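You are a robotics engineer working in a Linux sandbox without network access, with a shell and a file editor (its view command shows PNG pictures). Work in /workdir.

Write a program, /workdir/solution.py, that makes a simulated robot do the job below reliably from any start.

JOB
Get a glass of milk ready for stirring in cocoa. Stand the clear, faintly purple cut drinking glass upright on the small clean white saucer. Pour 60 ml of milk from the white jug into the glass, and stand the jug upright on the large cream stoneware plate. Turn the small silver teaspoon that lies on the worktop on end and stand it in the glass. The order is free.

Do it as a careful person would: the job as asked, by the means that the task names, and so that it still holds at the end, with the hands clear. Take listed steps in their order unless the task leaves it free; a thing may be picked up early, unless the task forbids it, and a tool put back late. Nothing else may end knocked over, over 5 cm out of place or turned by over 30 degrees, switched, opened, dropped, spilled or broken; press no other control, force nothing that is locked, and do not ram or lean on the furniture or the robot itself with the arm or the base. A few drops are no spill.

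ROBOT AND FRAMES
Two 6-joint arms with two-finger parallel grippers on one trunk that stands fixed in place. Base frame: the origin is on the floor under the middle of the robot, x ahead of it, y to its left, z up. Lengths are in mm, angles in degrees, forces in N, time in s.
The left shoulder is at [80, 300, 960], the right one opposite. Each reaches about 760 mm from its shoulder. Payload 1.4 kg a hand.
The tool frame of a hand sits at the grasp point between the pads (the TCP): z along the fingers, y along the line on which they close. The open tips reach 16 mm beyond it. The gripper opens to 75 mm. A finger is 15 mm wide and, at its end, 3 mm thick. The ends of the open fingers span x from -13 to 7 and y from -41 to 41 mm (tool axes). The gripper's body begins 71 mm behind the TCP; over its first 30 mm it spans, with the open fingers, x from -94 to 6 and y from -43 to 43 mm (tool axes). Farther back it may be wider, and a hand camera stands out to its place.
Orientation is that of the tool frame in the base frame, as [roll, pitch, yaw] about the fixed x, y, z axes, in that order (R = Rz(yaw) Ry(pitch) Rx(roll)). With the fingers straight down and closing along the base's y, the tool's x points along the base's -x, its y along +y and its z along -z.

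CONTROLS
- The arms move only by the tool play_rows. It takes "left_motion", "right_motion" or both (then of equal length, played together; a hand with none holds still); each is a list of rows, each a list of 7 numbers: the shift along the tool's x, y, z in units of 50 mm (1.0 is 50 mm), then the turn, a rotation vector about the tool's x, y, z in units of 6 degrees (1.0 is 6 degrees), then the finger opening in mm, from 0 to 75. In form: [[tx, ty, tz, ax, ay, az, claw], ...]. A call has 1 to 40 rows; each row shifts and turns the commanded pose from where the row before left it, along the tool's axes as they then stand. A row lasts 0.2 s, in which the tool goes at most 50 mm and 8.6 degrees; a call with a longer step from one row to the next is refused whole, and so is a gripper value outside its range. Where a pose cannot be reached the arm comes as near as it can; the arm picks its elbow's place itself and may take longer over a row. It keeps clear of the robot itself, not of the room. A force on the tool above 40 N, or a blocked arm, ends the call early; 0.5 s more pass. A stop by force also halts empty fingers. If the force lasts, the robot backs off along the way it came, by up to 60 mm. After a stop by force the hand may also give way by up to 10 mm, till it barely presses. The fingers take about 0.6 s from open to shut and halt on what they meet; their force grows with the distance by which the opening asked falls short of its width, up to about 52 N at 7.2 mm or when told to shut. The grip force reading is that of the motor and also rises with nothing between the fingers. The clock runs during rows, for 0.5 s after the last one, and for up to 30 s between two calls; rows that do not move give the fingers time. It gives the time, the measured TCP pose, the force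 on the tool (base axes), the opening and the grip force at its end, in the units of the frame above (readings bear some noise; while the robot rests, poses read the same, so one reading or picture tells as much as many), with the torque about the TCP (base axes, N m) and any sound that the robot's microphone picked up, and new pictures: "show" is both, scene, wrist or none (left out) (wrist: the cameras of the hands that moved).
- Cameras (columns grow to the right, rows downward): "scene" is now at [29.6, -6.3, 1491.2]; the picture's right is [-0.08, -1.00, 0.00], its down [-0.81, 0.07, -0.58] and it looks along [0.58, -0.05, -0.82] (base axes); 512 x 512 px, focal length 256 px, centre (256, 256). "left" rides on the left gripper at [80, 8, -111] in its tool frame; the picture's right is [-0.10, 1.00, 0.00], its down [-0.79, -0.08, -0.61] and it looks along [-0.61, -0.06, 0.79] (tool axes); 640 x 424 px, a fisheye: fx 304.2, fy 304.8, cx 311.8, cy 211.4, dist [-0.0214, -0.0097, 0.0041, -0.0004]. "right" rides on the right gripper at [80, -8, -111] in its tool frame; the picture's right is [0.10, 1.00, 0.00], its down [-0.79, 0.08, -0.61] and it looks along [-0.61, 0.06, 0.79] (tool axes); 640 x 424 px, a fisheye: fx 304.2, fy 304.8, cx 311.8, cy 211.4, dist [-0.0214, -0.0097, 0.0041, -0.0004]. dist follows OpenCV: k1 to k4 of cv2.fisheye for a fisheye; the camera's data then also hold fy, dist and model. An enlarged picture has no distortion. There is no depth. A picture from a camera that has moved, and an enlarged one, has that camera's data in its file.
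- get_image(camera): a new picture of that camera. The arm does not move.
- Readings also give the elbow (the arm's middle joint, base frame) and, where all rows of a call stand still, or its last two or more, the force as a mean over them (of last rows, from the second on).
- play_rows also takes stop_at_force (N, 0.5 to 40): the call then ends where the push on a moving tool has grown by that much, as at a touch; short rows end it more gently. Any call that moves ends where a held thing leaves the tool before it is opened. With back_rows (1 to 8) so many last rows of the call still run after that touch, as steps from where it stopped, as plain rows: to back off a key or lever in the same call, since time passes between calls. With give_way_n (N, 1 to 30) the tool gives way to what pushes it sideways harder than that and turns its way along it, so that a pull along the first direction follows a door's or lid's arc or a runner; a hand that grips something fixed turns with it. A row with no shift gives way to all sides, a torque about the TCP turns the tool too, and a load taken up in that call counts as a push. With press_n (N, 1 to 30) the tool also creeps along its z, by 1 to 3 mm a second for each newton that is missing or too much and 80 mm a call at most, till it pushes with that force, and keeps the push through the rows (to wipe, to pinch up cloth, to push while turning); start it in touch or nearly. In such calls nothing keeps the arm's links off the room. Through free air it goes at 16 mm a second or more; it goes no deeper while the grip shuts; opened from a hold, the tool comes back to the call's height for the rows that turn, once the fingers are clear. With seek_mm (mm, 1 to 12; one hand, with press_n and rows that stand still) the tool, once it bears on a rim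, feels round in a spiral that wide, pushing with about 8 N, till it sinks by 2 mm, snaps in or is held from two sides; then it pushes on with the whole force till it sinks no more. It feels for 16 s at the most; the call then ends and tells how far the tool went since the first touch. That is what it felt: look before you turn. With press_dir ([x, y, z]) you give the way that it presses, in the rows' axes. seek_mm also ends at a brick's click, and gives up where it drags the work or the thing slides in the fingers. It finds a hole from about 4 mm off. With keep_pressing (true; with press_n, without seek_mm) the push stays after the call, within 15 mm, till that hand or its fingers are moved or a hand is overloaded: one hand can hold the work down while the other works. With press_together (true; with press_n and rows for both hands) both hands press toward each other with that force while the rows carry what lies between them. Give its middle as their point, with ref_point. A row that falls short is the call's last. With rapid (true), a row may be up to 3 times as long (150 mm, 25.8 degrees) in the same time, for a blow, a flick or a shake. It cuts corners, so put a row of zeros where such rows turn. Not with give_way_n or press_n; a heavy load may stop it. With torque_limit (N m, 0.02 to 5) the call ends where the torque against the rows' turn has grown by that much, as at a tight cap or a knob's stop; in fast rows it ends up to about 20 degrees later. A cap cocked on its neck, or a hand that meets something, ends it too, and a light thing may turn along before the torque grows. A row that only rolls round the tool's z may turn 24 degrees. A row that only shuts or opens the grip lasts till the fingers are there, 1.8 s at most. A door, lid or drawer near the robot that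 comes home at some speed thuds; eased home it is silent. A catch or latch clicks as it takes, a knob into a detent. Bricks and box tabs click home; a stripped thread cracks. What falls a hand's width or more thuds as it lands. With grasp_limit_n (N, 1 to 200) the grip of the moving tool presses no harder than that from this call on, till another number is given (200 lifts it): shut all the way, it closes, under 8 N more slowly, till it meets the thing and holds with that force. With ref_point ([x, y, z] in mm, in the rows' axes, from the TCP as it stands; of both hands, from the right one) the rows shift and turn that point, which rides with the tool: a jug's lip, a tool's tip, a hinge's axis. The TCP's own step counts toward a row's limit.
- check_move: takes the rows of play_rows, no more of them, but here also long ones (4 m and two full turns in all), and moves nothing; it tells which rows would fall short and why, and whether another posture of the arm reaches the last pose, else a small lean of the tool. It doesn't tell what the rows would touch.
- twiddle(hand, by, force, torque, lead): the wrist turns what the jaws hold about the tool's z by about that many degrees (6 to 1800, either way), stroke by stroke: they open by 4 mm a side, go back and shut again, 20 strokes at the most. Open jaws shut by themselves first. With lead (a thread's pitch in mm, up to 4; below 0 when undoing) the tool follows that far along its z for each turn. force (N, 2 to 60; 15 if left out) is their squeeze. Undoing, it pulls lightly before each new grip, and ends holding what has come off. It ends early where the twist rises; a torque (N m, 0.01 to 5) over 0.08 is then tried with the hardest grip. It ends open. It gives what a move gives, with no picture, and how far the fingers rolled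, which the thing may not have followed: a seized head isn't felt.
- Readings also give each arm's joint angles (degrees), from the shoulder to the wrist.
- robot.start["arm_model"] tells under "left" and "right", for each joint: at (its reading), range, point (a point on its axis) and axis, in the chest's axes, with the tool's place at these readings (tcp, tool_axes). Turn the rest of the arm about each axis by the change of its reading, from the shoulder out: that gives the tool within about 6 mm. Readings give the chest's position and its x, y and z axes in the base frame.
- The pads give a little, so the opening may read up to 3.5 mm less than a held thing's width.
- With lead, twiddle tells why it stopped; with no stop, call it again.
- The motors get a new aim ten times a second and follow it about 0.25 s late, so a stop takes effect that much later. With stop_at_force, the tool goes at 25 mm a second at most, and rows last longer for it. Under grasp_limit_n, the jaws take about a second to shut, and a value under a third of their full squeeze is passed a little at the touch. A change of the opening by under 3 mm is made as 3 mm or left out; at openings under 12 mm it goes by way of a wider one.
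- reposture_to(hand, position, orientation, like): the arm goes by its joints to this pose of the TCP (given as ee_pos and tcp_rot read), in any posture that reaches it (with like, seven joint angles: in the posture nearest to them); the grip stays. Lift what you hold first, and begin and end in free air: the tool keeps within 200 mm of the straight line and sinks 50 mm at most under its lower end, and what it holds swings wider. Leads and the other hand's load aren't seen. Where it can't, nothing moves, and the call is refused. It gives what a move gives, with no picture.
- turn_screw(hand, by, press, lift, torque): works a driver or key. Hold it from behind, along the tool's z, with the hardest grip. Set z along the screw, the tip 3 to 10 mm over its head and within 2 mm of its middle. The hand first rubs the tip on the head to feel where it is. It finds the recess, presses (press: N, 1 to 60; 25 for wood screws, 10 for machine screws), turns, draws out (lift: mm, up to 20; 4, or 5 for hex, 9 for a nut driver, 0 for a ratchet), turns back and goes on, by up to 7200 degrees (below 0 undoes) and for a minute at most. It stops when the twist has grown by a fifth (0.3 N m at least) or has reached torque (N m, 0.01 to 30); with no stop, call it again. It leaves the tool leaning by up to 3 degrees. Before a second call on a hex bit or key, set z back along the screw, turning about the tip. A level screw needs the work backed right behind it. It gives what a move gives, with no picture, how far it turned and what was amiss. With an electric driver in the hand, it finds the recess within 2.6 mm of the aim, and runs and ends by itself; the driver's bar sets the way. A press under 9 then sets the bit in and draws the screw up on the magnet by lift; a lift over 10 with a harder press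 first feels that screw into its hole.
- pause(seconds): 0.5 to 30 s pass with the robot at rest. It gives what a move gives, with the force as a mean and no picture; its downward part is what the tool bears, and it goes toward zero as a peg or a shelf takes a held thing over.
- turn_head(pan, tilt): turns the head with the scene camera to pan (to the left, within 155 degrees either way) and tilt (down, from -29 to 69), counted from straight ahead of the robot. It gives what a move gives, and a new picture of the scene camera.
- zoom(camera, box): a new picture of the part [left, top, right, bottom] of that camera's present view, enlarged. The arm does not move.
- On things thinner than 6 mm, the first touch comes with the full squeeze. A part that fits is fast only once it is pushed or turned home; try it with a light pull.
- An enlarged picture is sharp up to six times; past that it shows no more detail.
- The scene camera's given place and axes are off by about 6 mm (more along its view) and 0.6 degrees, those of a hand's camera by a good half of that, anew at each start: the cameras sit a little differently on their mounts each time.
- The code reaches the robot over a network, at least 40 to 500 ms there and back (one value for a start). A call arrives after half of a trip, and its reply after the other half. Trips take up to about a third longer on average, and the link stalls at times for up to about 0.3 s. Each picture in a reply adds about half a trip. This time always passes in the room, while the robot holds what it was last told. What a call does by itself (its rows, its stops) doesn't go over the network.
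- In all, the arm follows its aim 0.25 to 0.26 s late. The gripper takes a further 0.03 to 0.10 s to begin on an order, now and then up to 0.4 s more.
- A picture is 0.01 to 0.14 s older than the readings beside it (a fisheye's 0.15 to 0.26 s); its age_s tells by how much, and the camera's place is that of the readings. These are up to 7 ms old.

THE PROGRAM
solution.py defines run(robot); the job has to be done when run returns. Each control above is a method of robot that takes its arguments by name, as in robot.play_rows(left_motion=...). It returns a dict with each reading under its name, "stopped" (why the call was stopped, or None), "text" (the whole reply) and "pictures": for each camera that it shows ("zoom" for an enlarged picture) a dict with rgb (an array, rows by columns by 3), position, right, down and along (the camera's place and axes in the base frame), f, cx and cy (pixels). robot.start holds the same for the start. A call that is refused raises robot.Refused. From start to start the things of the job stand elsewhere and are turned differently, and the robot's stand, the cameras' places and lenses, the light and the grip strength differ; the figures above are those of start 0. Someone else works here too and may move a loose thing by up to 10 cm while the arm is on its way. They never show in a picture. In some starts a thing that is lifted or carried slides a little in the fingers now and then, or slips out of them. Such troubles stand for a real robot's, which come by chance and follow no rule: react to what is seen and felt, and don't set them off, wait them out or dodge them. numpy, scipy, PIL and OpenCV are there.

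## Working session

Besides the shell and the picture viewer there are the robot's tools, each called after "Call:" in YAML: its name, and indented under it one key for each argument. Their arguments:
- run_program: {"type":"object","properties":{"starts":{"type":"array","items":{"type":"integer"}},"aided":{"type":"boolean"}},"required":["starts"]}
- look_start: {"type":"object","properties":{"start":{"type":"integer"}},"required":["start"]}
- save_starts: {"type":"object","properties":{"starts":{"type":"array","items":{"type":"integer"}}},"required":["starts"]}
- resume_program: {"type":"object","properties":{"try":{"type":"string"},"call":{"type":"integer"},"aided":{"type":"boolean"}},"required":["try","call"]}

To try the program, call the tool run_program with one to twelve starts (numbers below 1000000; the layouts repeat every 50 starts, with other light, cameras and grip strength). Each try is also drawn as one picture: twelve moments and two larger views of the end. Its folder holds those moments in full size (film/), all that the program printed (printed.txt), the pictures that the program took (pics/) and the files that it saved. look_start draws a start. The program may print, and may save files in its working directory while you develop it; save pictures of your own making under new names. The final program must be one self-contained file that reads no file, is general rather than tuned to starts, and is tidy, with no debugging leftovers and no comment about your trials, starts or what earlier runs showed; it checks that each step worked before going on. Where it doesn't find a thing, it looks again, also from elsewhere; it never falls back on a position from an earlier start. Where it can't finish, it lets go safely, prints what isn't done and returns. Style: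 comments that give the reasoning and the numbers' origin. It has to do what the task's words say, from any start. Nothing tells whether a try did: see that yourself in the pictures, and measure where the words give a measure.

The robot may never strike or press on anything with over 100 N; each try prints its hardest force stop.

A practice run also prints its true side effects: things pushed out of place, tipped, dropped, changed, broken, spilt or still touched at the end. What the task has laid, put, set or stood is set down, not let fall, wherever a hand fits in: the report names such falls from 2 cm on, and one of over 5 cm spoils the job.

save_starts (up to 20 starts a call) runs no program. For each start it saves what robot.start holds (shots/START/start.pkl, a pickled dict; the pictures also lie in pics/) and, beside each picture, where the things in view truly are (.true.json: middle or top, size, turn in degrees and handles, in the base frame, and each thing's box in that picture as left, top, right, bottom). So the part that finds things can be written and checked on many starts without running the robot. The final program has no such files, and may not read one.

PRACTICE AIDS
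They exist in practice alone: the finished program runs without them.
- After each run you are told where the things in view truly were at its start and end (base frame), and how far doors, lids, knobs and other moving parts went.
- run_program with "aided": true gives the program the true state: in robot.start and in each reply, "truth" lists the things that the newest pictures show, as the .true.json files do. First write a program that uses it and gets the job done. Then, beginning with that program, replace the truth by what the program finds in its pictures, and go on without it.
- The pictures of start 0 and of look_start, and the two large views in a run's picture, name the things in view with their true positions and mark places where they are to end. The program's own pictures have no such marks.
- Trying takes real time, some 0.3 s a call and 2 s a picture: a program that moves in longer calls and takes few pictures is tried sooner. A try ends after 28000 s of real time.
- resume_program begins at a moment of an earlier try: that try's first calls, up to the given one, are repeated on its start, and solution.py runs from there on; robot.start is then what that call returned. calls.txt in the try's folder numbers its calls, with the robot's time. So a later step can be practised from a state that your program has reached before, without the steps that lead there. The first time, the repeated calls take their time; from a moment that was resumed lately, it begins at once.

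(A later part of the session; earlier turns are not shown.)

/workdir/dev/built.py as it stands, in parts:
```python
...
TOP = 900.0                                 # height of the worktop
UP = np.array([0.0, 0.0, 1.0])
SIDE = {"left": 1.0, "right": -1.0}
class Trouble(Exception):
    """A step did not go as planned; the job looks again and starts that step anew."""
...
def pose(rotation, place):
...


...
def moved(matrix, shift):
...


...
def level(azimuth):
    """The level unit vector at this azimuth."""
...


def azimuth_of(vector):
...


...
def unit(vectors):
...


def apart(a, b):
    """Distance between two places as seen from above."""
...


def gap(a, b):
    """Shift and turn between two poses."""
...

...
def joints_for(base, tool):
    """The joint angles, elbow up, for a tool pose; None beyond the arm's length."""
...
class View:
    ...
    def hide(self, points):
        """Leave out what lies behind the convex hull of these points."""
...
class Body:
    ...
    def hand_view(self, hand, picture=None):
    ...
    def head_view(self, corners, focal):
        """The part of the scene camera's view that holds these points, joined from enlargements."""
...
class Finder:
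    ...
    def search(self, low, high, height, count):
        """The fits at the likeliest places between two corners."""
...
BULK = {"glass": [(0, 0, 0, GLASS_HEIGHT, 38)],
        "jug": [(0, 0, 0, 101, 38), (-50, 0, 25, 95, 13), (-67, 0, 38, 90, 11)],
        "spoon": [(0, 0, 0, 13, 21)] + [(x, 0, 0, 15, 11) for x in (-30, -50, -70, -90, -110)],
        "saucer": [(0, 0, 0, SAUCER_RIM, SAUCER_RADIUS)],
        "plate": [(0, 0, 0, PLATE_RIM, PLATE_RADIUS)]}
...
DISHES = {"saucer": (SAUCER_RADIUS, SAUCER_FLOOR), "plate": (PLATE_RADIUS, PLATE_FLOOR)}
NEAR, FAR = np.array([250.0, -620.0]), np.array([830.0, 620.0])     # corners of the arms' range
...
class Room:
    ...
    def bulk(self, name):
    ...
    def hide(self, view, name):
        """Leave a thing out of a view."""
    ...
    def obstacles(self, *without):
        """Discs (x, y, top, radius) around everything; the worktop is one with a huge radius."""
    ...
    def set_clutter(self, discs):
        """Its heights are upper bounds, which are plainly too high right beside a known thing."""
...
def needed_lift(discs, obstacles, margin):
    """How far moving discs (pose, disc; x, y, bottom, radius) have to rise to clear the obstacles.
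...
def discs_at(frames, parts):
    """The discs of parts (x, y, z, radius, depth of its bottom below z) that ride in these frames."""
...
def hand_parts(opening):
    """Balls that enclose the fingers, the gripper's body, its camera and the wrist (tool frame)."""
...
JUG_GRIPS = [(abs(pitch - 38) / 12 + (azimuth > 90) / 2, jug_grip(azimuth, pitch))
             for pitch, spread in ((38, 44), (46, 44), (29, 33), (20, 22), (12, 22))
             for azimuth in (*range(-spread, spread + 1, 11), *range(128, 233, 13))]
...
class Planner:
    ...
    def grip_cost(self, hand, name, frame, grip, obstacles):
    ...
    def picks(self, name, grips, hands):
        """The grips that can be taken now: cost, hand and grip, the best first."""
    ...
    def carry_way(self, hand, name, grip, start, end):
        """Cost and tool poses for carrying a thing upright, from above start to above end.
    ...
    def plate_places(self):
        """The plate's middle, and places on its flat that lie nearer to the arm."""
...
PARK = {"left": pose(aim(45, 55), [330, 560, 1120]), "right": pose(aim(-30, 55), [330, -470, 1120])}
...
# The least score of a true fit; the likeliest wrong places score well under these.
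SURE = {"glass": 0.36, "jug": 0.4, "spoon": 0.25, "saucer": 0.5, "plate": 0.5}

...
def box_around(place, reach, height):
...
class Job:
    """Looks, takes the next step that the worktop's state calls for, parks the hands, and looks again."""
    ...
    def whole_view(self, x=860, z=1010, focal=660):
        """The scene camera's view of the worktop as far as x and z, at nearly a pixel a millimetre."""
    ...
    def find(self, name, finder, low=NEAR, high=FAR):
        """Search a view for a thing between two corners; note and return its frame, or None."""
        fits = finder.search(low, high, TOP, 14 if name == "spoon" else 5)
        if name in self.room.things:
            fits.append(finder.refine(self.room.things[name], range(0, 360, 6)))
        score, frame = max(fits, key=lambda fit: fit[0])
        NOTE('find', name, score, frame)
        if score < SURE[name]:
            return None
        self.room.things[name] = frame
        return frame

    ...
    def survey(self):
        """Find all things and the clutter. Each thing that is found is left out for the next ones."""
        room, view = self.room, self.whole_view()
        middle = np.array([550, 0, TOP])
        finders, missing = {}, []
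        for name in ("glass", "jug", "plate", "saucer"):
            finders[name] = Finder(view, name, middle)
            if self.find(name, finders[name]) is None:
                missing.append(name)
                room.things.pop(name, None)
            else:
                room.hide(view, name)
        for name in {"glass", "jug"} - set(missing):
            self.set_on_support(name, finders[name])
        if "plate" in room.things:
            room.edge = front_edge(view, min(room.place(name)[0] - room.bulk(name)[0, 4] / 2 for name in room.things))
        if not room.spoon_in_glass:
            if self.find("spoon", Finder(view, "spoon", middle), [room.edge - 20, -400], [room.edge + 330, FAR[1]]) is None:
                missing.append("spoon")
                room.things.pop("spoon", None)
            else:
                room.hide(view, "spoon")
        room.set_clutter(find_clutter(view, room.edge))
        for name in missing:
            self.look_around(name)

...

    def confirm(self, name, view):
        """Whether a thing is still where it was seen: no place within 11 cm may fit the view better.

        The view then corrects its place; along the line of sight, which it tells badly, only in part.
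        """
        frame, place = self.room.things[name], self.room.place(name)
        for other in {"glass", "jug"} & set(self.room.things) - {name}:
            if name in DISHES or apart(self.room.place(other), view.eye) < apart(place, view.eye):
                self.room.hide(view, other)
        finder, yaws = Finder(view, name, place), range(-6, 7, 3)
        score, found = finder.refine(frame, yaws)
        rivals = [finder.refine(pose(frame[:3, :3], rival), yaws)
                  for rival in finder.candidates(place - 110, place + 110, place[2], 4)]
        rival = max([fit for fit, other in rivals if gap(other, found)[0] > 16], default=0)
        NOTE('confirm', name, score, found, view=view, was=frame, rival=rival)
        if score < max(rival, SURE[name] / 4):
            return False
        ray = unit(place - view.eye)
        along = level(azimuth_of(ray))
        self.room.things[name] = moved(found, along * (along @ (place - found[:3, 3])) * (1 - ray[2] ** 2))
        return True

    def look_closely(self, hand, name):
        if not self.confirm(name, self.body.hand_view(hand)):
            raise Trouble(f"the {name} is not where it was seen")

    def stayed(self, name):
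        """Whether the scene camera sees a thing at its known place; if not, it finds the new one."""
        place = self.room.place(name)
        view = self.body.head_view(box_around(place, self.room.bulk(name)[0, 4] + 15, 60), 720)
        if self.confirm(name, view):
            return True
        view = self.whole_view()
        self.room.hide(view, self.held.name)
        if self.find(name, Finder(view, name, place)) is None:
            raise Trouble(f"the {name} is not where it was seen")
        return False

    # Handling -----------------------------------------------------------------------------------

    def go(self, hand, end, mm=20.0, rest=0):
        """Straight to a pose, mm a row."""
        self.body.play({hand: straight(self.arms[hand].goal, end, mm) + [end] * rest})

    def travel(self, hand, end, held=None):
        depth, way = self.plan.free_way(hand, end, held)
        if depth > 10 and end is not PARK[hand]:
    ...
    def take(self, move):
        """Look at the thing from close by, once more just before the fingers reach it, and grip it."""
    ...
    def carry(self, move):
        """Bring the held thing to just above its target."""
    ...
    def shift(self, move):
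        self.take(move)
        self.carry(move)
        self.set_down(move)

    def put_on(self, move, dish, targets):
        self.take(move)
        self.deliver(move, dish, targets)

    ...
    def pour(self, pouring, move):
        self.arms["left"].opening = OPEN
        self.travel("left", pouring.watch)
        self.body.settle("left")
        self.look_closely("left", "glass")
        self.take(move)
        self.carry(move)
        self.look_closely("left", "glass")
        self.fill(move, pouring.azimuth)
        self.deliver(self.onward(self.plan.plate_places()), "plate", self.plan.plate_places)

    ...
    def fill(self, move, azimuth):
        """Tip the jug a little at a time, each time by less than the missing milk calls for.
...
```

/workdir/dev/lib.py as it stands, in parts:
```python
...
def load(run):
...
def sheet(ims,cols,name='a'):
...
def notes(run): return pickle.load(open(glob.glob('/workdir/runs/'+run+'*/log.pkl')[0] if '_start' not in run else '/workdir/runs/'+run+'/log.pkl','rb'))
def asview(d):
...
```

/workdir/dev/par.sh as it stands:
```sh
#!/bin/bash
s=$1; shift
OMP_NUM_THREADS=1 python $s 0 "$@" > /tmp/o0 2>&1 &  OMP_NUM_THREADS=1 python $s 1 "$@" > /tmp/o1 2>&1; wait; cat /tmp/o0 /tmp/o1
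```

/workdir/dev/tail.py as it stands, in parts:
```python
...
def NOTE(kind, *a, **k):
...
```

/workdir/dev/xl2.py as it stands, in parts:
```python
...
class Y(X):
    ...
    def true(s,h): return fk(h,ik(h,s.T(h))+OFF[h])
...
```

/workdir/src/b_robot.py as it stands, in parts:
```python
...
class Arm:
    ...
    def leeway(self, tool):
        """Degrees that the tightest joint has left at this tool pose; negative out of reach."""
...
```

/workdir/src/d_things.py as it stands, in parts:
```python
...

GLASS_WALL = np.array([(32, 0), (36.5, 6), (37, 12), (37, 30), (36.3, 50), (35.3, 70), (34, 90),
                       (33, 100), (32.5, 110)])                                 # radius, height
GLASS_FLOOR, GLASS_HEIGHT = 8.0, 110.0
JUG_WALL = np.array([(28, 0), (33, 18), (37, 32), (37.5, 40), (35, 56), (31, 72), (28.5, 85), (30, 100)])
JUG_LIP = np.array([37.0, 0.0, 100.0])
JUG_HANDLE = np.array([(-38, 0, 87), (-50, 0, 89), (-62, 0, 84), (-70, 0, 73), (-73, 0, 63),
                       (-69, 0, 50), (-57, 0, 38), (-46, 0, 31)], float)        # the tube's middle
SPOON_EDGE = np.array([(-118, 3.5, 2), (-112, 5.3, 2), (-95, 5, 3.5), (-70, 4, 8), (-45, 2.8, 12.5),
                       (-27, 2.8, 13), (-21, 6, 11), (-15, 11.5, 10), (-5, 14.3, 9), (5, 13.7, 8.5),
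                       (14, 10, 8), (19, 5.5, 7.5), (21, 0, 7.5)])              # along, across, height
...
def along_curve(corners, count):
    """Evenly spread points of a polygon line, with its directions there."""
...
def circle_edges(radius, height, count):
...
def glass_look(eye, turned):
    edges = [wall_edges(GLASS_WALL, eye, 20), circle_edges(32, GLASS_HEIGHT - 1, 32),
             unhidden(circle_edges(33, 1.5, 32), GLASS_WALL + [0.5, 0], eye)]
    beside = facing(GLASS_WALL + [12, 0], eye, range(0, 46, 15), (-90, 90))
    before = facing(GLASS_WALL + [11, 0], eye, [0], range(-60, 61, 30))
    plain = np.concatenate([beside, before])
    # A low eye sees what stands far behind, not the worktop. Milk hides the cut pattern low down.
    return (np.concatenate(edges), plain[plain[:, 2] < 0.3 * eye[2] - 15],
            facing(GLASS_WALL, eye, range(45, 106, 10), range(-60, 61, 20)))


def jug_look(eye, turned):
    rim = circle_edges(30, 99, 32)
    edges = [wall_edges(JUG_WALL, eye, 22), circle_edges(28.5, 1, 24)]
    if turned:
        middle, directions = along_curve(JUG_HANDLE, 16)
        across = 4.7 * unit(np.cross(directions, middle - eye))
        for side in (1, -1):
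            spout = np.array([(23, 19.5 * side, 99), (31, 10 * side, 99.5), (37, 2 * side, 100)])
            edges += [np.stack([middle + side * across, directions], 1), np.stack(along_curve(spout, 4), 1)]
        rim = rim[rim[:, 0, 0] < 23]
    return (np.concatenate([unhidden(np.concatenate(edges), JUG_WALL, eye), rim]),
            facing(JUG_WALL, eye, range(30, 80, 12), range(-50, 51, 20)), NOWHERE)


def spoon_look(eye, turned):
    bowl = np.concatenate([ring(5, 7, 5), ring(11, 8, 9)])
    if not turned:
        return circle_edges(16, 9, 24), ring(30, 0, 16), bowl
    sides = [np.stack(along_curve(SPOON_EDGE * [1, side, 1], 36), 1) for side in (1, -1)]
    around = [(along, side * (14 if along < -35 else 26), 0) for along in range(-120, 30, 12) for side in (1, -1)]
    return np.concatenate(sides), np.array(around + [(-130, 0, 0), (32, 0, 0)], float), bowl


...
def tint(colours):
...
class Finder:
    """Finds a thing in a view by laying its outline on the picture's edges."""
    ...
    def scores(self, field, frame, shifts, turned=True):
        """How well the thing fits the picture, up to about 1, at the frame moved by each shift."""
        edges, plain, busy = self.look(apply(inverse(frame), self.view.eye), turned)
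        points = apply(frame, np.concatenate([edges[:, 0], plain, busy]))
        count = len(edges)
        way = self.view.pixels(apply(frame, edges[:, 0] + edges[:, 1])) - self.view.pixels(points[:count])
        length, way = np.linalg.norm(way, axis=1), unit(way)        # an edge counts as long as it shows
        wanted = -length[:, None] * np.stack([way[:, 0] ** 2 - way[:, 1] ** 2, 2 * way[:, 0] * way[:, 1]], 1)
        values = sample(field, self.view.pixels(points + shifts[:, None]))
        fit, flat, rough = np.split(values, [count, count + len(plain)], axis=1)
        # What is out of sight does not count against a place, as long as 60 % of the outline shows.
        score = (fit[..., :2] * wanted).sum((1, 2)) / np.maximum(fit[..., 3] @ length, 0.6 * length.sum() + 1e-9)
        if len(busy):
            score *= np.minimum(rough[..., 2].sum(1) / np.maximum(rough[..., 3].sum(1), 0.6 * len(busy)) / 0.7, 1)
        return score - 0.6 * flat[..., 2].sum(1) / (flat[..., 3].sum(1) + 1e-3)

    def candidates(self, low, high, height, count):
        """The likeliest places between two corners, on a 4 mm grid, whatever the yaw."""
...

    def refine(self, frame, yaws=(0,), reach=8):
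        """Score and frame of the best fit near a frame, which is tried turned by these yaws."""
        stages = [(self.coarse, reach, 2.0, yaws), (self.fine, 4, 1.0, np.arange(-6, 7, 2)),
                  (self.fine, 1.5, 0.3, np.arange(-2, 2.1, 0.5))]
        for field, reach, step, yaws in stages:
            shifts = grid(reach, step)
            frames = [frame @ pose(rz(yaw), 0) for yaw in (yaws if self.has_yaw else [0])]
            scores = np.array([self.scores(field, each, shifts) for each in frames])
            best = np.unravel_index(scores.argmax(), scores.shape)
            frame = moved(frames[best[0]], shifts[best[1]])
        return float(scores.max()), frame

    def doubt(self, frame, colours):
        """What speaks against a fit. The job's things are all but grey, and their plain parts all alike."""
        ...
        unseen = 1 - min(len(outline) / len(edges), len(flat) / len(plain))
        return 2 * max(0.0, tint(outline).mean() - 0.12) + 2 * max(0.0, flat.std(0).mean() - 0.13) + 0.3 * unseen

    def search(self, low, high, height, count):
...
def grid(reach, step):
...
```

```bash
cd /workdir; python - <<'E'
s=open('src/d_things.py').read()
s=s.replace("JUG_WALL = np.array([(28, 0), (33, 18), (37, 32), (37.5, 40), (35, 56), (31, 72), (28.5, 85), (30, 100)])",
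"JUG_WALL = np.array([(27.5, 0), (31, 9), (34, 18), (36.8, 30), (37.4, 38), (36, 46), (33.3, 58), (30, 72),\n                     (29, 85), (30.5, 100)])")
s=s.replace('''[(-38, 0, 87), (-50, 0, 89), (-62, 0, 84), (-70, 0, 73), (-73, 0, 63),
                       (-69, 0, 50), (-57, 0, 38), (-46, 0, 31)], float) ''','''[(-39, 0, 87.5), (-49, 0, 88.5), (-62.5, 0, 84), (-71, 0, 73.5), (-72.5, 0, 63),
                       (-67.5, 0, 50.5), (-57, 0, 38), (-47.5, 0, 31)])      ''')
s=s.replace("rim = circle_edges(30, 99, 32)","rim = circle_edges(28.3, 99, 32)")
s=s.replace("[(32, 0), (36.5, 6), (37, 12), (37, 30),","[(31.5, 0), (36.3, 6), (36.7, 12), (37.3, 30),")
s=s.replace("circle_edges(32, GLASS_HEIGHT - 1, 32)","circle_edges(30.3, GLASS_HEIGHT - 1, 32)").replace("circle_edges(33, 1.5, 32)","circle_edges(32.3, 1, 32)")
s=s.replace("return score - 0.6 * flat[..., 2].sum(1) / (flat[..., 3].sum(1) + 1e-3)","return score - 0.75 * np.maximum(flat[..., 2].sum(1) / (flat[..., 3].sum(1) + 1e-3) - 0.15, 0)")
s=s.replace('''    def refine(self, frame, yaws=(0,), reach=8):
        """Score and frame of the best fit near a frame, which is tried turned by these yaws."""
        stages = [(self.coarse, reach, 2.0, yaws), (self.fine, 4, 1.0, np.arange(-6, 7, 2)),
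                  (self.fine, 1.5, 0.3, np.arange(-2, 2.1, 0.5))]
        for field, reach, step, yaws in stages:
            shifts = grid(reach, step)
''','''    def refine(self, frame, yaws=(0,), normal=UP):
        """Score and frame of the best fit near a frame: turned by these yaws, shifted across the normal."""
        across = level(azimuth_of(normal) + 90)
        stages = [(self.coarse, 8, 2.0, yaws), (self.fine, 4, 1.0, np.arange(-6, 7, 2)),
                  (self.fine, 1.5, 0.3, np.arange(-2, 2.1, 0.5))]
        for field, reach, step, yaws in stages:
            shifts = grid(reach, step) @ np.array([across, np.cross(across, normal), normal])
''')
open('src/d_things.py','w').write(s)
E
cd dev; cat > t19.py <<'E'
# re-score saved confirm views; also with the expected place wrong by 20..90 mm
from lib import *
runs=[r.split('/')[-1] for p in sys.argv[2:] for r in sorted(glob.glob('/workdir/runs/%s*'%p))]
rng=np.random.default_rng(0)
def conf(v,n,frame):
    place=frame[:3,3];finder, yaws = Finder(v, n, place), range(-6, 7, 3)
    ray=unit(v.eye-place-UP*BULK[n][0][3]/2)
    score, found = finder.refine(frame, yaws,ray)
    rivals = [finder.refine(pose(frame[:3, :3], rival), yaws,ray) for rival in finder.candidates(place - 110, place + 110, place[2], 4)]
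    return score,max([fit for fit, other in rivals if gap(other, found)[0] > 16], default=0),found
out=[]
for j,run in enumerate(runs):
    if j%2!=int(sys.argv[1]): continue
    L,N=notes(run)
    for i,kind,a,k in N:
        if kind!='confirm': continue
        v=asview(k['view']);n=a[0];frame=k['was'];t=k['truth']
        if not t or apart(t[0],frame[:3,3])>10: continue
        tag=n+('' if v.fisheye is not None and v.eye[2]>935 else 'H' if v.fisheye is None else 'W')
        s,r,f=conf(v,n,frame);out.append((tag,0,s,r,run,i,f[:3,3]-t[0]))
        for d in (25,60):
            sh=d*level(rng.uniform(0,360));s,r,f=conf(v,n,moved(frame,sh));out.append((tag,d,s,r,run,i,f[:3,3]-t[0]))
pickle.dump(out,open('/tmp/f%s.pkl'%sys.argv[1],'wb'))
E
cat > t20.py <<'E'
from lib import *
O=pickle.load(open('/tmp/f0.pkl','rb'))+pickle.load(open('/tmp/f1.pkl','rb'))
for tag in sorted({o[0] for o in O}):
    for d in(0,25,60):
        A=np.array([(o[2],o[2]-o[3]) for o in O if o[0]==tag and o[1]==d]);q=(0,20,50,80,100)
        print('%-8s %2d n%2d score'%(tag,d,len(A)),np.percentile(A[:,0],q),'lead',np.percentile(A[:,1],q))
E
time ./par.sh t19.py 018; python t20.py
```

```text
glass     0 n16 score [0.38 0.49 0.59 0.62 0.65] lead [0.18 0.2  0.25 0.28 0.3 ]
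glass    25 n16 score [0.   0.22 0.26 0.34 0.43] lead [-0.65 -0.36 -0.26 -0.24 -0.16]
glass    60 n16 score [-0.01  0.02  0.04  0.11  0.23] lead [-0.63 -0.61 -0.52 -0.43 -0.34]
glassH    0 n 2 score [0.42 0.45 0.5  0.54 0.57] lead [0.14 0.18 0.25 0.33 0.37]
glassH   25 n 2 score [-0.04 -0.    0.05  0.11  0.15] lead [-0.62 -0.56 -0.46 -0.36 -0.29]
glassH   60 n 2 score [-0.09 -0.04  0.04  0.12  0.18] lead [-0.53 -0.51 -0.47 -0.43 -0.41]
glassW    0 n13 score [0.3  0.33 0.37 0.45 0.49] lead [-0.01  0.    0.02  0.07  0.1 ]
glassW   25 n13 score [0.1  0.13 0.22 0.31 0.39] lead [-0.32 -0.26 -0.14 -0.06 -0.01]
glassW   60 n13 score [0.07 0.09 0.16 0.21 0.27] lead [-0.42 -0.34 -0.27 -0.22 -0.17]
jug       0 n20 score [0.33 0.4  0.49 0.59 0.67] lead [0.02 0.15 0.28 0.33 0.47]
jug      25 n20 score [0.07 0.15 0.22 0.28 0.38] lead [-0.46 -0.26 -0.13 -0.03  0.07]
jug      60 n20 score [0.02 0.04 0.08 0.12 0.24] lead [-0.58 -0.49 -0.4  -0.27 -0.18]
plateH    0 n 9 score [0.87 0.87 0.91 0.91 0.92] lead [0.87 0.87 0.91 0.91 0.92]
plateH   25 n 9 score [0.28 0.48 0.64 0.72 0.84] lead [-0.62 -0.26 -0.02  0.49  0.68]
plateH   60 n 9 score [-0.02  0.03  0.05  0.14  0.21] lead [-0.94 -0.9  -0.83 -0.76 -0.65]
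saucerH   0 n 3 score [0.6  0.62 0.65 0.65 0.65] lead [0.37 0.37 0.37 0.4  0.42]
saucerH  25 n 3 score [0.04 0.14 0.3  0.42 0.5 ] lead [-0.63 -0.43 -0.14  0.02  0.13]
saucerH  60 n 3 score [-0.01  0.01  0.03  0.03  0.03] lead [-0.64 -0.63 -0.62 -0.62 -0.61]
spoon     0 n 4 score [0.52 0.52 0.53 0.55 0.56] lead [0.12 0.23 0.38 0.46 0.47]
spoon    25 n 4 score [0.33 0.34 0.35 0.38 0.42] lead [-0.2  -0.    0.19  0.3   0.37]
spoon    60 n 4 score [0.   0.   0.03 0.07 0.1 ] lead [-0.56 -0.51 -0.42 -0.22 -0.01]
real	0m30.430s
user	0m47.110s
sys	0m1.572s
```

```bash
cd /workdir/dev; sed -i 's/ if gap(other, found)\[0\] > 16\]/]/' t19.py; ./par.sh t19.py 018; python t20.py | grep -v " 60 n"; python - <<'E'
from lib import *
O=pickle.load(open('/tmp/f0.pkl','rb'))+pickle.load(open('/tmp/f1.pkl','rb'))
for o in O:
    if o[1] and o[2]-o[3]>-.1 and o[0]!='glassW': print(o)
for t in ('jug','glass','spoon','glassH','saucerH','plateH'): print(t,np.abs([o[6] for o in O if o[0]==t and not o[1]]).max(0))
E
./par.sh t15.py
```

```text
glass     0 n16 score [0.38 0.49 0.59 0.62 0.65] lead [-0.06 -0.02 -0.01  0.    0.02]
glass    25 n16 score [0.   0.22 0.26 0.34 0.43] lead [-0.65 -0.38 -0.26 -0.25 -0.16]
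glassH    0 n 2 score [0.42 0.45 0.5  0.54 0.57] lead [-0.03 -0.03 -0.02 -0.01 -0.01]
glassH   25 n 2 score [-0.04 -0.    0.05  0.11  0.15] lead [-0.62 -0.56 -0.46 -0.36 -0.29]
glassW    0 n13 score [0.3  0.33 0.37 0.45 0.49] lead [-0.06 -0.02 -0.01 -0.    0.01]
glassW   25 n13 score [0.1  0.13 0.22 0.31 0.39] lead [-0.36 -0.28 -0.14 -0.07 -0.06]
jug       0 n20 score [0.33 0.4  0.49 0.59 0.67] lead [-0.06 -0.01  0.03  0.05  0.09]
jug      25 n20 score [0.07 0.15 0.22 0.28 0.38] lead [-0.48 -0.38 -0.27 -0.1  -0.03]
plateH    0 n 9 score [0.87 0.87 0.91 0.91 0.92] lead [-0.03 -0.02 -0.01 -0.    0.01]
plateH   25 n 9 score [0.28 0.48 0.64 0.72 0.84] lead [-0.65 -0.41 -0.28 -0.2  -0.02]
saucerH   0 n 3 score [0.6  0.62 0.65 0.65 0.65] lead [-0. -0. -0. -0.  0.]
saucerH  25 n 3 score [0.04 0.14 0.3  0.42 0.5 ] lead [-0.63 -0.5  -0.3  -0.21 -0.15]
spoon     0 n 4 score [0.52 0.52 0.53 0.55 0.56] lead [-0.01 -0.   -0.    0.01  0.01]
spoon    25 n 4 score [0.33 0.34 0.35 0.38 0.42] lead [-0.2  -0.2  -0.19 -0.1   0.04]
('jug', 25, 0.2650133093714028, 0.3152892434821932, '018_start0', 28, array([-18.33,  -3.75,   3.45]))
('plateH', 25, 0.8449130455334776, 0.869521569709057, '018_start10', 38, array([  5.29,  -6.23, -10.13]))
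('jug', 25, 0.21723160961110372, 0.2883296495846411, '018_start6', 98, array([-15.87,   6.45,  -1.26]))
('jug', 25, 0.27270204155280225, 0.3044555933663369, '018_start6', 100, array([17.1 ,  9.65, -8.81]))
('jug', 25, 0.2795901398327314, 0.32676765090860294, '018_start6', 116, array([10.47, 12.62, -9.16]))
('spoon', 25, 0.4234783967677948, 0.38755998333514746, '018_start6', 186, array([-27.34,  -1.05,  -2.13]))
('spoon', 60, 0.09978766854569673, 0.1144523390782959, '018_start6', 200, array([ 54.22,  -9.33, -10.38]))
jug [5.26 3.24 3.41]
glass [3.85 3.76 3.75]
spoon [3.38 4.12 2.51]
glassH [2.61 0.66 3.4 ]
saucerH [2.79 1.38 0.21]
plateH [4.7  3.3  0.74]
start23      glass 0.69/-0.05 jug 0.70/0.07 0.90/-0.14 0.97/0.32 spoon 0.45/0.16
start4       glass 0.69/0.25 jug 0.75/0.21 0.90/0.00 0.96/0.30 spoon 0.60/0.19
start8       glass 0.78/0.25 jug 0.74/0.23 0.91/0.00 0.96/0.23 spoon 0.50/0.11
start18      glass 0.73/0.22 jug 0.76/0.20 0.91/0.18 0.96/0.23 spoon 0.57/0.19
start28      glass 0.68/0.24 jug 0.75/0.33 0.89/0.05 0.97/0.28 spoon 0.71/0.18
start38      glass 0.74/0.24 jug 0.75/0.22 0.93/0.24 0.96/0.28 spoon 0.58/0.13
start0:89    glass 0.75/-0.03 jug 0.66/0.24 0.86/0.00 0.97/0.35 spoon 0.38/0.06
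start10:87   glass 0.68/0.19 jug 0.65/0.25 0.81/0.00 0.96/0.34 spoon 0.50/0.33
start2:34    glass 0.70/0.27 jug 0.69/0.03 0.91/0.00 0.95/0.18 spoon 0.45/0.20
start23:139  glass 0.53/0.03 jug 0.66/0.22 0.86/0.17 0.96/0.31 spoon 0.38/0.24
start28:26   glass 0.69/0.28 jug 0.75/0.32 0.88/0.07 0.97/0.33 spoon 0.67/0.18
start28:201  glass 0.75/0.14 jug 0.59/0.31 0.82/0.13 0.74/0.31 spoon 0.00/0.24
start6:198   glass 0.59/0.22 jug 0.59/0.21 0.85/0.00 0.95/0.31 spoon 0.59/0.22
start2       glass 0.69/0.27 jug 0.72/0.23 0.91/0.00 0.96/0.15 spoon 0.46/0.18
start7       glass 0.68/0.23 jug 0.67/0.23 0.91/-0.30 0.95/0.23 spoon 0.49/0.23
start11      glass 0.61/0.17 jug 0.62/0.11 0.90/0.00 0.96/0.31 spoon 0.56/0.09
start24      glass 0.81/0.19 jug 0.69/0.01 0.91/-0.21 0.96/0.36 spoon 0.54/0.29
start36      glass 0.68/0.18 jug 0.65/0.14 0.92/-0.26 0.96/0.30 spoon 0.58/0.18
start0:26    glass 0.68/0.18 jug 0.68/0.20 0.92/-0.16 0.97/0.35 spoon 0.39/0.06
start10:26   glass 0.78/0.25 jug 0.63/0.14 0.88/0.00 0.96/0.34 spoon 0.53/0.32
start2:26    glass 0.70/0.28 jug 0.69/0.13 0.91/0.00 0.95/0.19 spoon 0.45/0.21
start23:26   glass 0.69/0.16 jug 0.69/0.21 0.92/0.00 0.96/0.31 spoon 0.37/0.15
start23:164  glass 0.49/0.03 jug 0.65/0.26 0.86/0.15 0.72/0.31 spoon 0.39/0.24
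start28:165  glass 0.63/-0.07 jug 0.58/0.31 0.82/0.10 0.97/0.32 spoon 0.00/0.25
start6:26    glass 0.70/-0.46 jug 0.69/0.26 0.91/0.00 0.95/0.31 spoon 0.50/0.25
start6:260   glass 0.53/0.01 jug 0.59/0.16 0.85/0.00 0.71/0.31 spoon 0.00/0.28
```

```bash
cd /workdir; python - <<'E'
s=open('src/d_things.py').read()
s=s.replace('''    sides = [np.stack(along_curve(SPOON_EDGE * [1, side, 1], 36), 1) for side in (1, -1)]
''','''    # The bowl counts double, as any straight edge passes for the handle.
    sides = [np.stack(along_curve(part * [1, side, 1], 21), 1)
             for part in (SPOON_EDGE[:6], SPOON_EDGE[5:]) for side in (1, -1)]
''')
open('src/d_things.py','w').write(s)
E
cd dev; ./par.sh t16.py | cut -c1-40 | paste - - ;  python -c "
from lib import *
sheet((pickle.load(open('/tmp/ims0.pkl','rb'))+pickle.load(open('/tmp/ims1.pkl','rb')))[1::2],9)"
```

```text
start23 0.45/0.09 [2, 13] [471.5  368.54	start4 0.57/0.21 [1, 4] [419.44 278.75 9
start8 0.45/0.11 [2] [594.64 144.2  900.	start18 0.53/0.30 [1, 3] [479.48 354.96 
start28 0.70/0.20 [0] [338.76 135.04 900	start38 0.56/0.28 [1, 7, 11] [453.71 354
start0:89 0.35/0.09 [10] [487.33 136.95 	start10:87 0.48/0.29 [1, 19] [485.33 -23
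start2:34 0.45/0.19 [0] [549.97 358.63 9	start23:139 0.38/0.27 [2] [471.5  368.54
start28:26 0.65/0.17 [0] [338.76 135.04 	start28:201 -0.00/0.26 [] [456.15 100.54
start6:198 0.56/0.25 [1] [527.99 138.14 	start2 0.45/0.17 [0, 2] [549.97 358.63 9
start7 0.46/0.24 [3, 15] [519.42 387.88 	start11 0.53/0.10 [1, 14] [470.84 183.58
start24 0.53/0.29 [4] [486.42 -92.88 900	start36 0.56/0.15 [3, 16] [442.8  221.64
start0:26 0.36/0.05 [6] [487.33 136.95 9	start10:26 0.51/0.28 [1] [485.33 -23.86 
start2:26 0.44/0.19 [0] [549.97 358.63 9	start23:26 0.37/0.11 [4] [471.5  368.54 
start23:164 0.38/0.25 [2] [471.5  368.54	start28:165 0.01/0.26 [] [360.44 -57.07 
start6:26 0.49/0.28 [1, 14] [506. 234. 9	start6:260 0.00/0.27 [] [595.14 116.76 9
```

View /workdir/v/a.png

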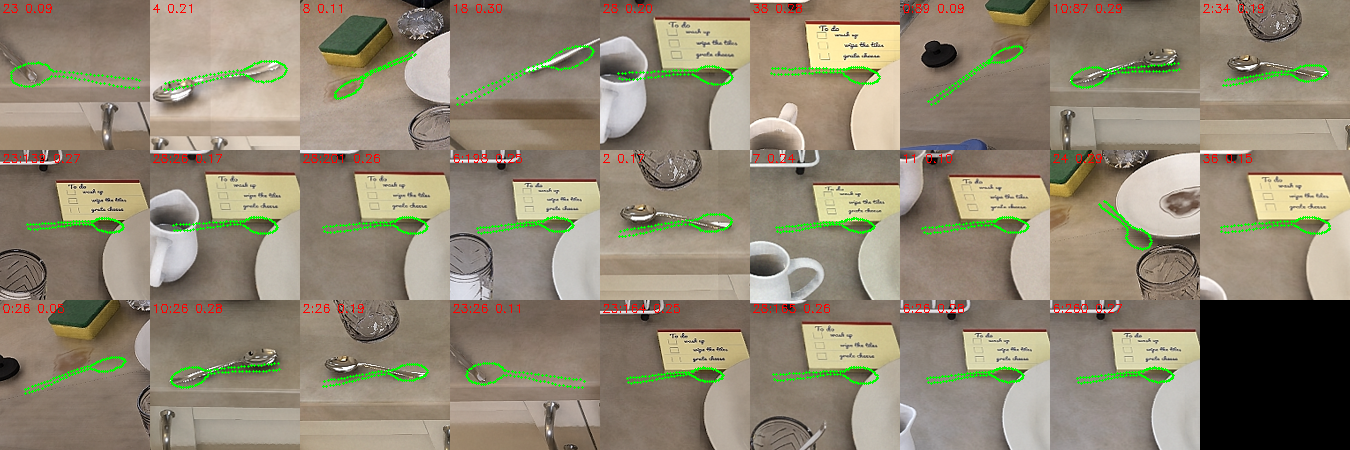

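```bash
cd /workdir; python - <<'E'
s=open('src/d_things.py').read()
s=s.replace('''        return 2 * max(0.0, tint(outline).mean() - 0.12) + 2 * max(0.0, flat.std(0).mean() - 0.13) + 0.3 * unseen
''','''        return (2 * max(0.0, tint(outline).mean() - 0.12) + 0.3 * unseen
                + np.interp(flat.std(0).mean(), [0.12, 0.18], [0, 0.22]))
''')
open('src/d_things.py','w').write(s)
E
cd dev; ./par.sh t15.py
```

```text
start23      glass 0.69/-0.05 jug 0.70/0.05 0.90/-0.07 0.97/0.32 spoon 0.45/0.09
start4       glass 0.69/0.25 jug 0.75/0.21 0.90/0.00 0.96/0.30 spoon 0.57/0.16
start8       glass 0.78/0.25 jug 0.74/0.23 0.91/0.00 0.96/0.23 spoon 0.45/0.10
start18      glass 0.73/0.22 jug 0.76/0.20 0.91/0.18 0.96/0.13 spoon 0.53/0.30
start28      glass 0.68/0.24 jug 0.75/0.33 0.89/-0.00 0.97/0.28 spoon 0.69/0.07
start38      glass 0.74/0.24 jug 0.75/0.22 0.93/0.22 0.96/0.28 spoon 0.56/0.11
start0:89    glass 0.75/-0.03 jug 0.66/0.24 0.86/0.00 0.97/0.35 spoon 0.34/0.09
start10:87   glass 0.68/0.16 jug 0.65/0.25 0.81/0.00 0.96/0.34 spoon 0.48/0.23
start2:34    glass 0.70/0.21 jug 0.69/0.03 0.91/0.00 0.95/0.18 spoon 0.45/0.15
start23:139  glass 0.53/0.03 jug 0.66/0.22 0.86/0.17 0.96/0.31 spoon 0.38/0.19
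start28:26   glass 0.69/0.28 jug 0.75/0.32 0.88/-0.01 0.97/0.33 spoon 0.65/0.08
start28:201  glass 0.75/0.06 jug 0.59/0.31 0.82/0.08 0.74/0.31 spoon 0.00/0.17
start6:198   glass 0.57/0.22 jug 0.59/0.21 0.85/0.00 0.95/0.31 spoon 0.57/0.15
start2       glass 0.69/0.22 jug 0.72/0.23 0.91/0.00 0.96/0.15 spoon 0.45/0.13
start7       glass 0.68/0.23 jug 0.67/0.23 0.91/-0.16 0.95/0.13 spoon 0.47/0.15
start11      glass 0.61/0.17 jug 0.62/0.09 0.90/0.00 0.96/0.31 spoon 0.53/0.04
start24      glass 0.81/0.19 jug 0.69/-0.00 0.91/-0.09 0.96/0.36 spoon 0.53/0.23
start36      glass 0.68/0.18 jug 0.65/0.12 0.92/-0.08 0.96/0.30 spoon 0.56/0.14
start0:26    glass 0.68/0.18 jug 0.68/0.20 0.92/-0.04 0.97/0.35 spoon 0.35/0.05
start10:26   glass 0.73/0.25 jug 0.63/0.14 0.88/0.00 0.96/0.34 spoon 0.51/0.23
start2:26    glass 0.70/0.23 jug 0.69/0.13 0.91/0.00 0.95/0.19 spoon 0.44/0.15
start23:26   glass 0.69/0.15 jug 0.69/0.21 0.92/0.00 0.96/0.31 spoon 0.37/0.11
start23:164  glass 0.49/0.03 jug 0.65/0.26 0.86/0.15 0.72/0.31 spoon 0.38/0.15
start28:165  glass 0.63/0.06 jug 0.58/0.31 0.82/0.01 0.97/0.32 spoon 0.00/0.17
start6:26    glass 0.70/-0.55 jug 0.69/0.26 0.91/0.00 0.95/0.31 spoon 0.49/0.22
start6:260   glass 0.53/0.01 jug 0.59/0.15 0.85/0.00 0.71/0.31 spoon 0.00/0.22
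```

```bash
cd /workdir; python - <<'E'
s=open('src/h_job.py').read()
s=s.replace('SURE = {"glass": 0.36, "jug": 0.4, "spoon": 0.25, "saucer": 0.5, "plate": 0.5}','SURE = {"glass": 0.38, "jug": 0.42, "spoon": 0.27, "saucer": 0.5, "plate": 0.5}')
s=s.replace('''        fits = finder.search(low, high, TOP, 14 if name == "spoon" else 5)
        if name in self.room.things:
            fits.append(finder.refine(self.room.things[name], range(0, 360, 6)))
''','''        fits = finder.search(low, high, TOP, 24 if name == "spoon" else 6)
        if name in self.room.things:
            fits.append(finder.refine(self.room.things[name], range(0, 360, 6)))
''')
a=s.index('        if not room.spoon_in_glass:\n            if self.find("spoon"'); b=s.index('        room.set_clutter(')
s=s[:a]+'''        # A spoon that is seen lying has not stayed in the glass.
        front = [room.edge + 15, -400], [room.edge + 330, FAR[1]]
        if self.find("spoon", Finder(view, "spoon", middle), *front) is not None:
            room.spoon_in_glass = False
            room.hide(view, "spoon")
        elif not room.spoon_in_glass:
            missing.append("spoon")
            room.things.pop("spoon", None)
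'''+s[b:]
a=s.index('    def confirm('); b=s.index('    # Handling ---')
s=s[:a]+'''    def confirm(self, name, view):
        """Whether a thing is still where it was seen: no place within 11 cm may fit clearly better.

        The view then corrects its place across the line of sight; along it, a picture tells little.
        """
        frame, place = self.room.things[name], self.room.place(name)
        for other in {"glass", "jug"} & set(self.room.things) - {name}:
            if name in DISHES or apart(self.room.place(other), view.eye) < apart(place, view.eye):
                self.room.hide(view, other)
        finder, yaws = Finder(view, name, place), range(-6, 7, 3)
        sight = unit(view.eye - place - UP * BULK[name][0][3] / 2)
        score, found = finder.refine(frame, yaws, sight)
        rival = max(finder.refine(pose(frame[:3, :3], other), yaws, sight)[0]
                    for other in finder.candidates(place - 110, place + 110, place[2], 4))
        NOTE('confirm', name, score, found, view=view, was=frame, rival=rival)
        if score < max(rival - 0.1, 0.2):
            return False
        self.room.things[name] = moved(found, UP * (place[2] - found[2, 3]))
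        return True

    def look_closely(self, hand, name):
        if not self.confirm(name, self.body.hand_view(hand)):
            raise Trouble(f"the {name} is not where it was seen")

    def stayed(self, name):
        """Whether the scene camera sees a thing at its known place; if not, it finds the new one."""
        place = self.room.place(name)
        view = self.body.head_view(box_around(place, self.room.bulk(name)[0, 4] + 15, BULK[name][0][3]), 720)
        if self.confirm(name, view):
            return True
        view = self.whole_view()
        if self.held:
            self.room.hide(view, self.held.name)
        if self.find(name, Finder(view, name, place)) is None:
            raise Trouble(f"the {name} is not where it was seen")
        return False

'''+s[b:]
a=s.index('        self.look_closely("left", "glass")\n        self.take(move)'); b=s.index('        self.fill(move')
s=s[:a]+'''        self.take(move)
        if not self.stayed("glass"):
            raise Trouble("the glass has been moved")
        self.carry(move)
        if not self.stayed("glass"):
            raise Trouble("the glass has been moved")
'''+s[b:]
open('src/h_job.py','w').write(s)
E
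cd dev; cat > t21.py <<'E'
# replay survey + step on saved head views: t21.py run viewindex [calrun] [milk]
from lib import *
import built
built.NOTE=lambda kind,*a,**k: print(kind,a[0],'%.2f'%a[1],a[2][:3,3],'%.0f'%azimuth_of(a[2][:3,0])) if kind=='find' else None
L,N=notes(sys.argv[1]);V=[k for i,kind,a,k in N if kind=='view'];k=V[int(sys.argv[2])]
st=pickle.load(open('/workdir/shots/0/start.pkl','rb'))
job=Job(types.SimpleNamespace(start=st))
if len(sys.argv)>3 and sys.argv[3]!='-':
    c,_=pickle.load(open('/workdir/runs/'+sys.argv[3]+'/cal.pkl','rb'))
    for h,a in job.arms.items(): a.offset,a.bend,a.mount,a.base=c[h];print(h,a.offset,a.base)
for kk in N:
    if kk[1]=='cal' :
        for h,a in job.arms.items(): a.offset,a.bend,a.mount,a.base=kk[3][h]
for h,a in job.arms.items(): a.goal=PARK[h]
job.whole_view=lambda *a:asview(dict(k['view'],clear=k['view']['clear'].copy()))
job.milk=float(sys.argv[4]) if len(sys.argv)>4 else 0
job.survey();print('edge',job.room.edge,len(job.room.clutter))
for n in('shift','put_on','stand_spoon','pour'): setattr(job,n,lambda *a,n=n:print('STEP',n,[(m.name,m.hand,m.cost,m.target[:3,3]) for m in a if isinstance(m,Move)]))
def draw():
    im=np.full((700,1300,3),255,np.uint8);P=lambda x,y:(int(650-y),int(900-x))
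    for x,y,t,r in job.room.obstacles('worktop'): cv2.circle(im,P(x,y),int(r),tuple(int(c) for c in cv2.applyColorMap(np.uint8([[min(255,(t-900)*1.8)]]),cv2.COLORMAP_JET)[0,0]),-1)
    v=k['view']['rgb'][...,::-1];v=cv2.resize(v,(1300,int(v.shape[0]*1300/v.shape[1])));cv2.imwrite('/workdir/v/a.png',np.vstack([v,im[50:520]]))
draw()
try: job.step()
except Trouble as t: print('TROUBLE',t)
E
python t21.py 018_start2 1 015_start2; python t21.py 018_start23 -1 014_start23 60;  python t21.py 018_start2 1 015_start2 >/dev/null
```

```text
left [-0.15 -0.22 -0.1  -5.9   0.88 -3.26] [ 36.1  301.89 966.02]
right [ 0.19 -0.25 -0.09 -4.05 -1.38  1.86] [  44.26 -299.58  964.5 ]
find glass 0.70 [629.4 333.4 900. ] 0
find jug 0.69 [749.6 -57.  900. ] -2
find plate 0.91 [ 626.7 -328.6  900. ] 0
find saucer 0.95 [567.3  76.  900. ] 0
find spoon 0.44 [552.15 356.   900.  ] 80
edge 483.04999999999995 596
TROUBLE no next step is within reach
left [-0.31 -0.36 -0.27  1.62  2.47 -2.4 ] [ 65.67 296.79 959.61]
right [-0.4  -0.22  0.07 -0.2   1.97 -0.46] [  62.1  -302.84  962.76]
find glass 0.49 [620.  44. 900.] 0
find jug 0.65 [ 535.3 -326.3  900. ] 83
find plate 0.86 [ 528.4 -327.4  900. ] 0
find saucer 0.72 [613.   45.3 900. ] 0
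find spoon 0.38 [469.65 370.7  900.  ] 50
edge 382.65 1278
STEP shift [('spoon', 'left', np.float64(4.057771050842064), array([436.16, 398.26, 900.  ]))]
```

View /workdir/v/a.png

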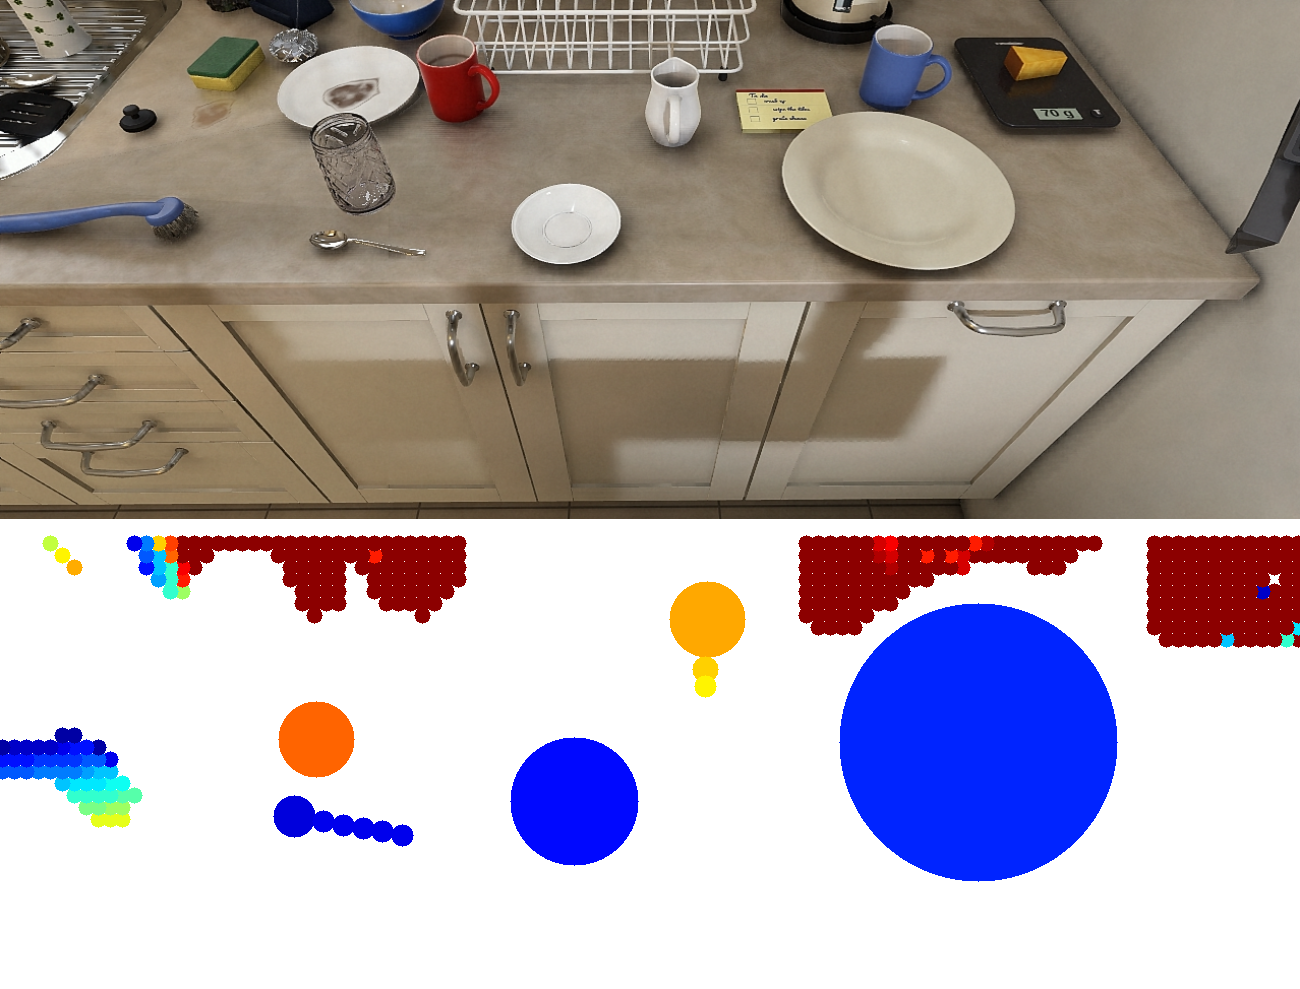

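```bash
cd /workdir/dev; cat > t22.py <<'E'
exec(open('t21.py').read())
P=job.plan;R=job.room
for h in SIDE:
  for c,g in JUG_GRIPS:
    t=R.things['jug']@g;l=job.arms[h].leeway(t)
    if l>-30: print(h,'az %.0f pitch %.0f'%(azimuth_of(g[:3,2]),-np.degrees(np.arcsin(g[2,2]))),'%.1f'%l,joints_for(job.arms[h].base,t).round(),P.grip_cost(h,'jug',R.things['jug'],g,R.obstacles('jug','worktop')))
E
python t22.py 018_start2 1 015_start2 | tail -n +9; python - <<'E'
import json,glob,numpy as np
for s in range(40):
    f=glob.glob('/workdir/shots/%d/pics/*scene.true.json'%s)
    if not f: continue
    T=json.load(open(f[0])); T=T if isinstance(T,list) else T.get('things',T)
    d={t['name']:t for t in T}
    j=d.get('milk jug')
    if j:
        c=np.array(j['centre'][:2])-20*np.array([np.cos(np.radians(j['yaw'])),np.sin(np.radians(j['yaw']))])
        r=np.hypot(c[0]-60,c[1]+300)
        if r>640: print(s,c.round(),round(r),round((j['yaw']+360)%360-180),end=' | ')
E
```

```text
TROUBLE no next step is within reach
right az 11 pitch 12 0.3 [ 21.  75.  18.   9. -12.   3.] inf
right az 22 pitch 12 8.3 [19. 71. 26.  5.  2. -0.] 1.9542645018207738
2 [752. -57.] 734 -2 | 11 [ 691. -167.] 645 -16 | 24 [ 695. -200.] 643 -1 | 
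```

```bash
cd /workdir/dev; cat > t22.py <<'E'
exec(open('t21.py').read())
P=job.plan;R=job.room
c,h,g=P.picks('jug',JUG_GRIPS,['right'])[0]
ob=R.obstacles('jug','worktop')
for e,t in P.plate_places():
    gc=P.grip_cost(h,'jug',t,g,ob)
    if gc<99:
        w=P.carry_way(h,'jug',g,R.things['jug'],t); print(t[:3,3],'%.0f'%azimuth_of(t[:3,0]),'%.1f'%gc,w and w[0])
t=R.things['jug']@g
print(needed_lift(discs_at([t],hand_parts(75)),R.obstacles('jug'),0),[job.arms[h].leeway(moved(t,UP*z)) for z in (0,14,30,60)])
print(discs_at([t],hand_parts(75))[0,:4])
E
python t22.py 018_start2 1 015_start2 | tail -n +9
```

```text
TROUBLE no next step is within reach
[ 576.76 -326.11  908.  ] 0 3.0 None
[ 576.76 -326.11  908.  ] -48 3.0 None
[ 576.76 -326.11  908.  ] -36 3.0 None
[ 576.76 -326.11  908.  ] -24 3.0 None
[ 576.76 -326.11  908.  ] -12 3.0 None
[0.] [8.257290750721033, -180.0, -180.0, -180.0]
[[ 632.32 -100.85  907.83   24.  ]
 [ 631.87 -101.02  950.82   22.  ]
 [ 634.48 -100.04 1016.11   42.  ]
 [ 584.09 -118.88 1029.54   40.  ]]
```

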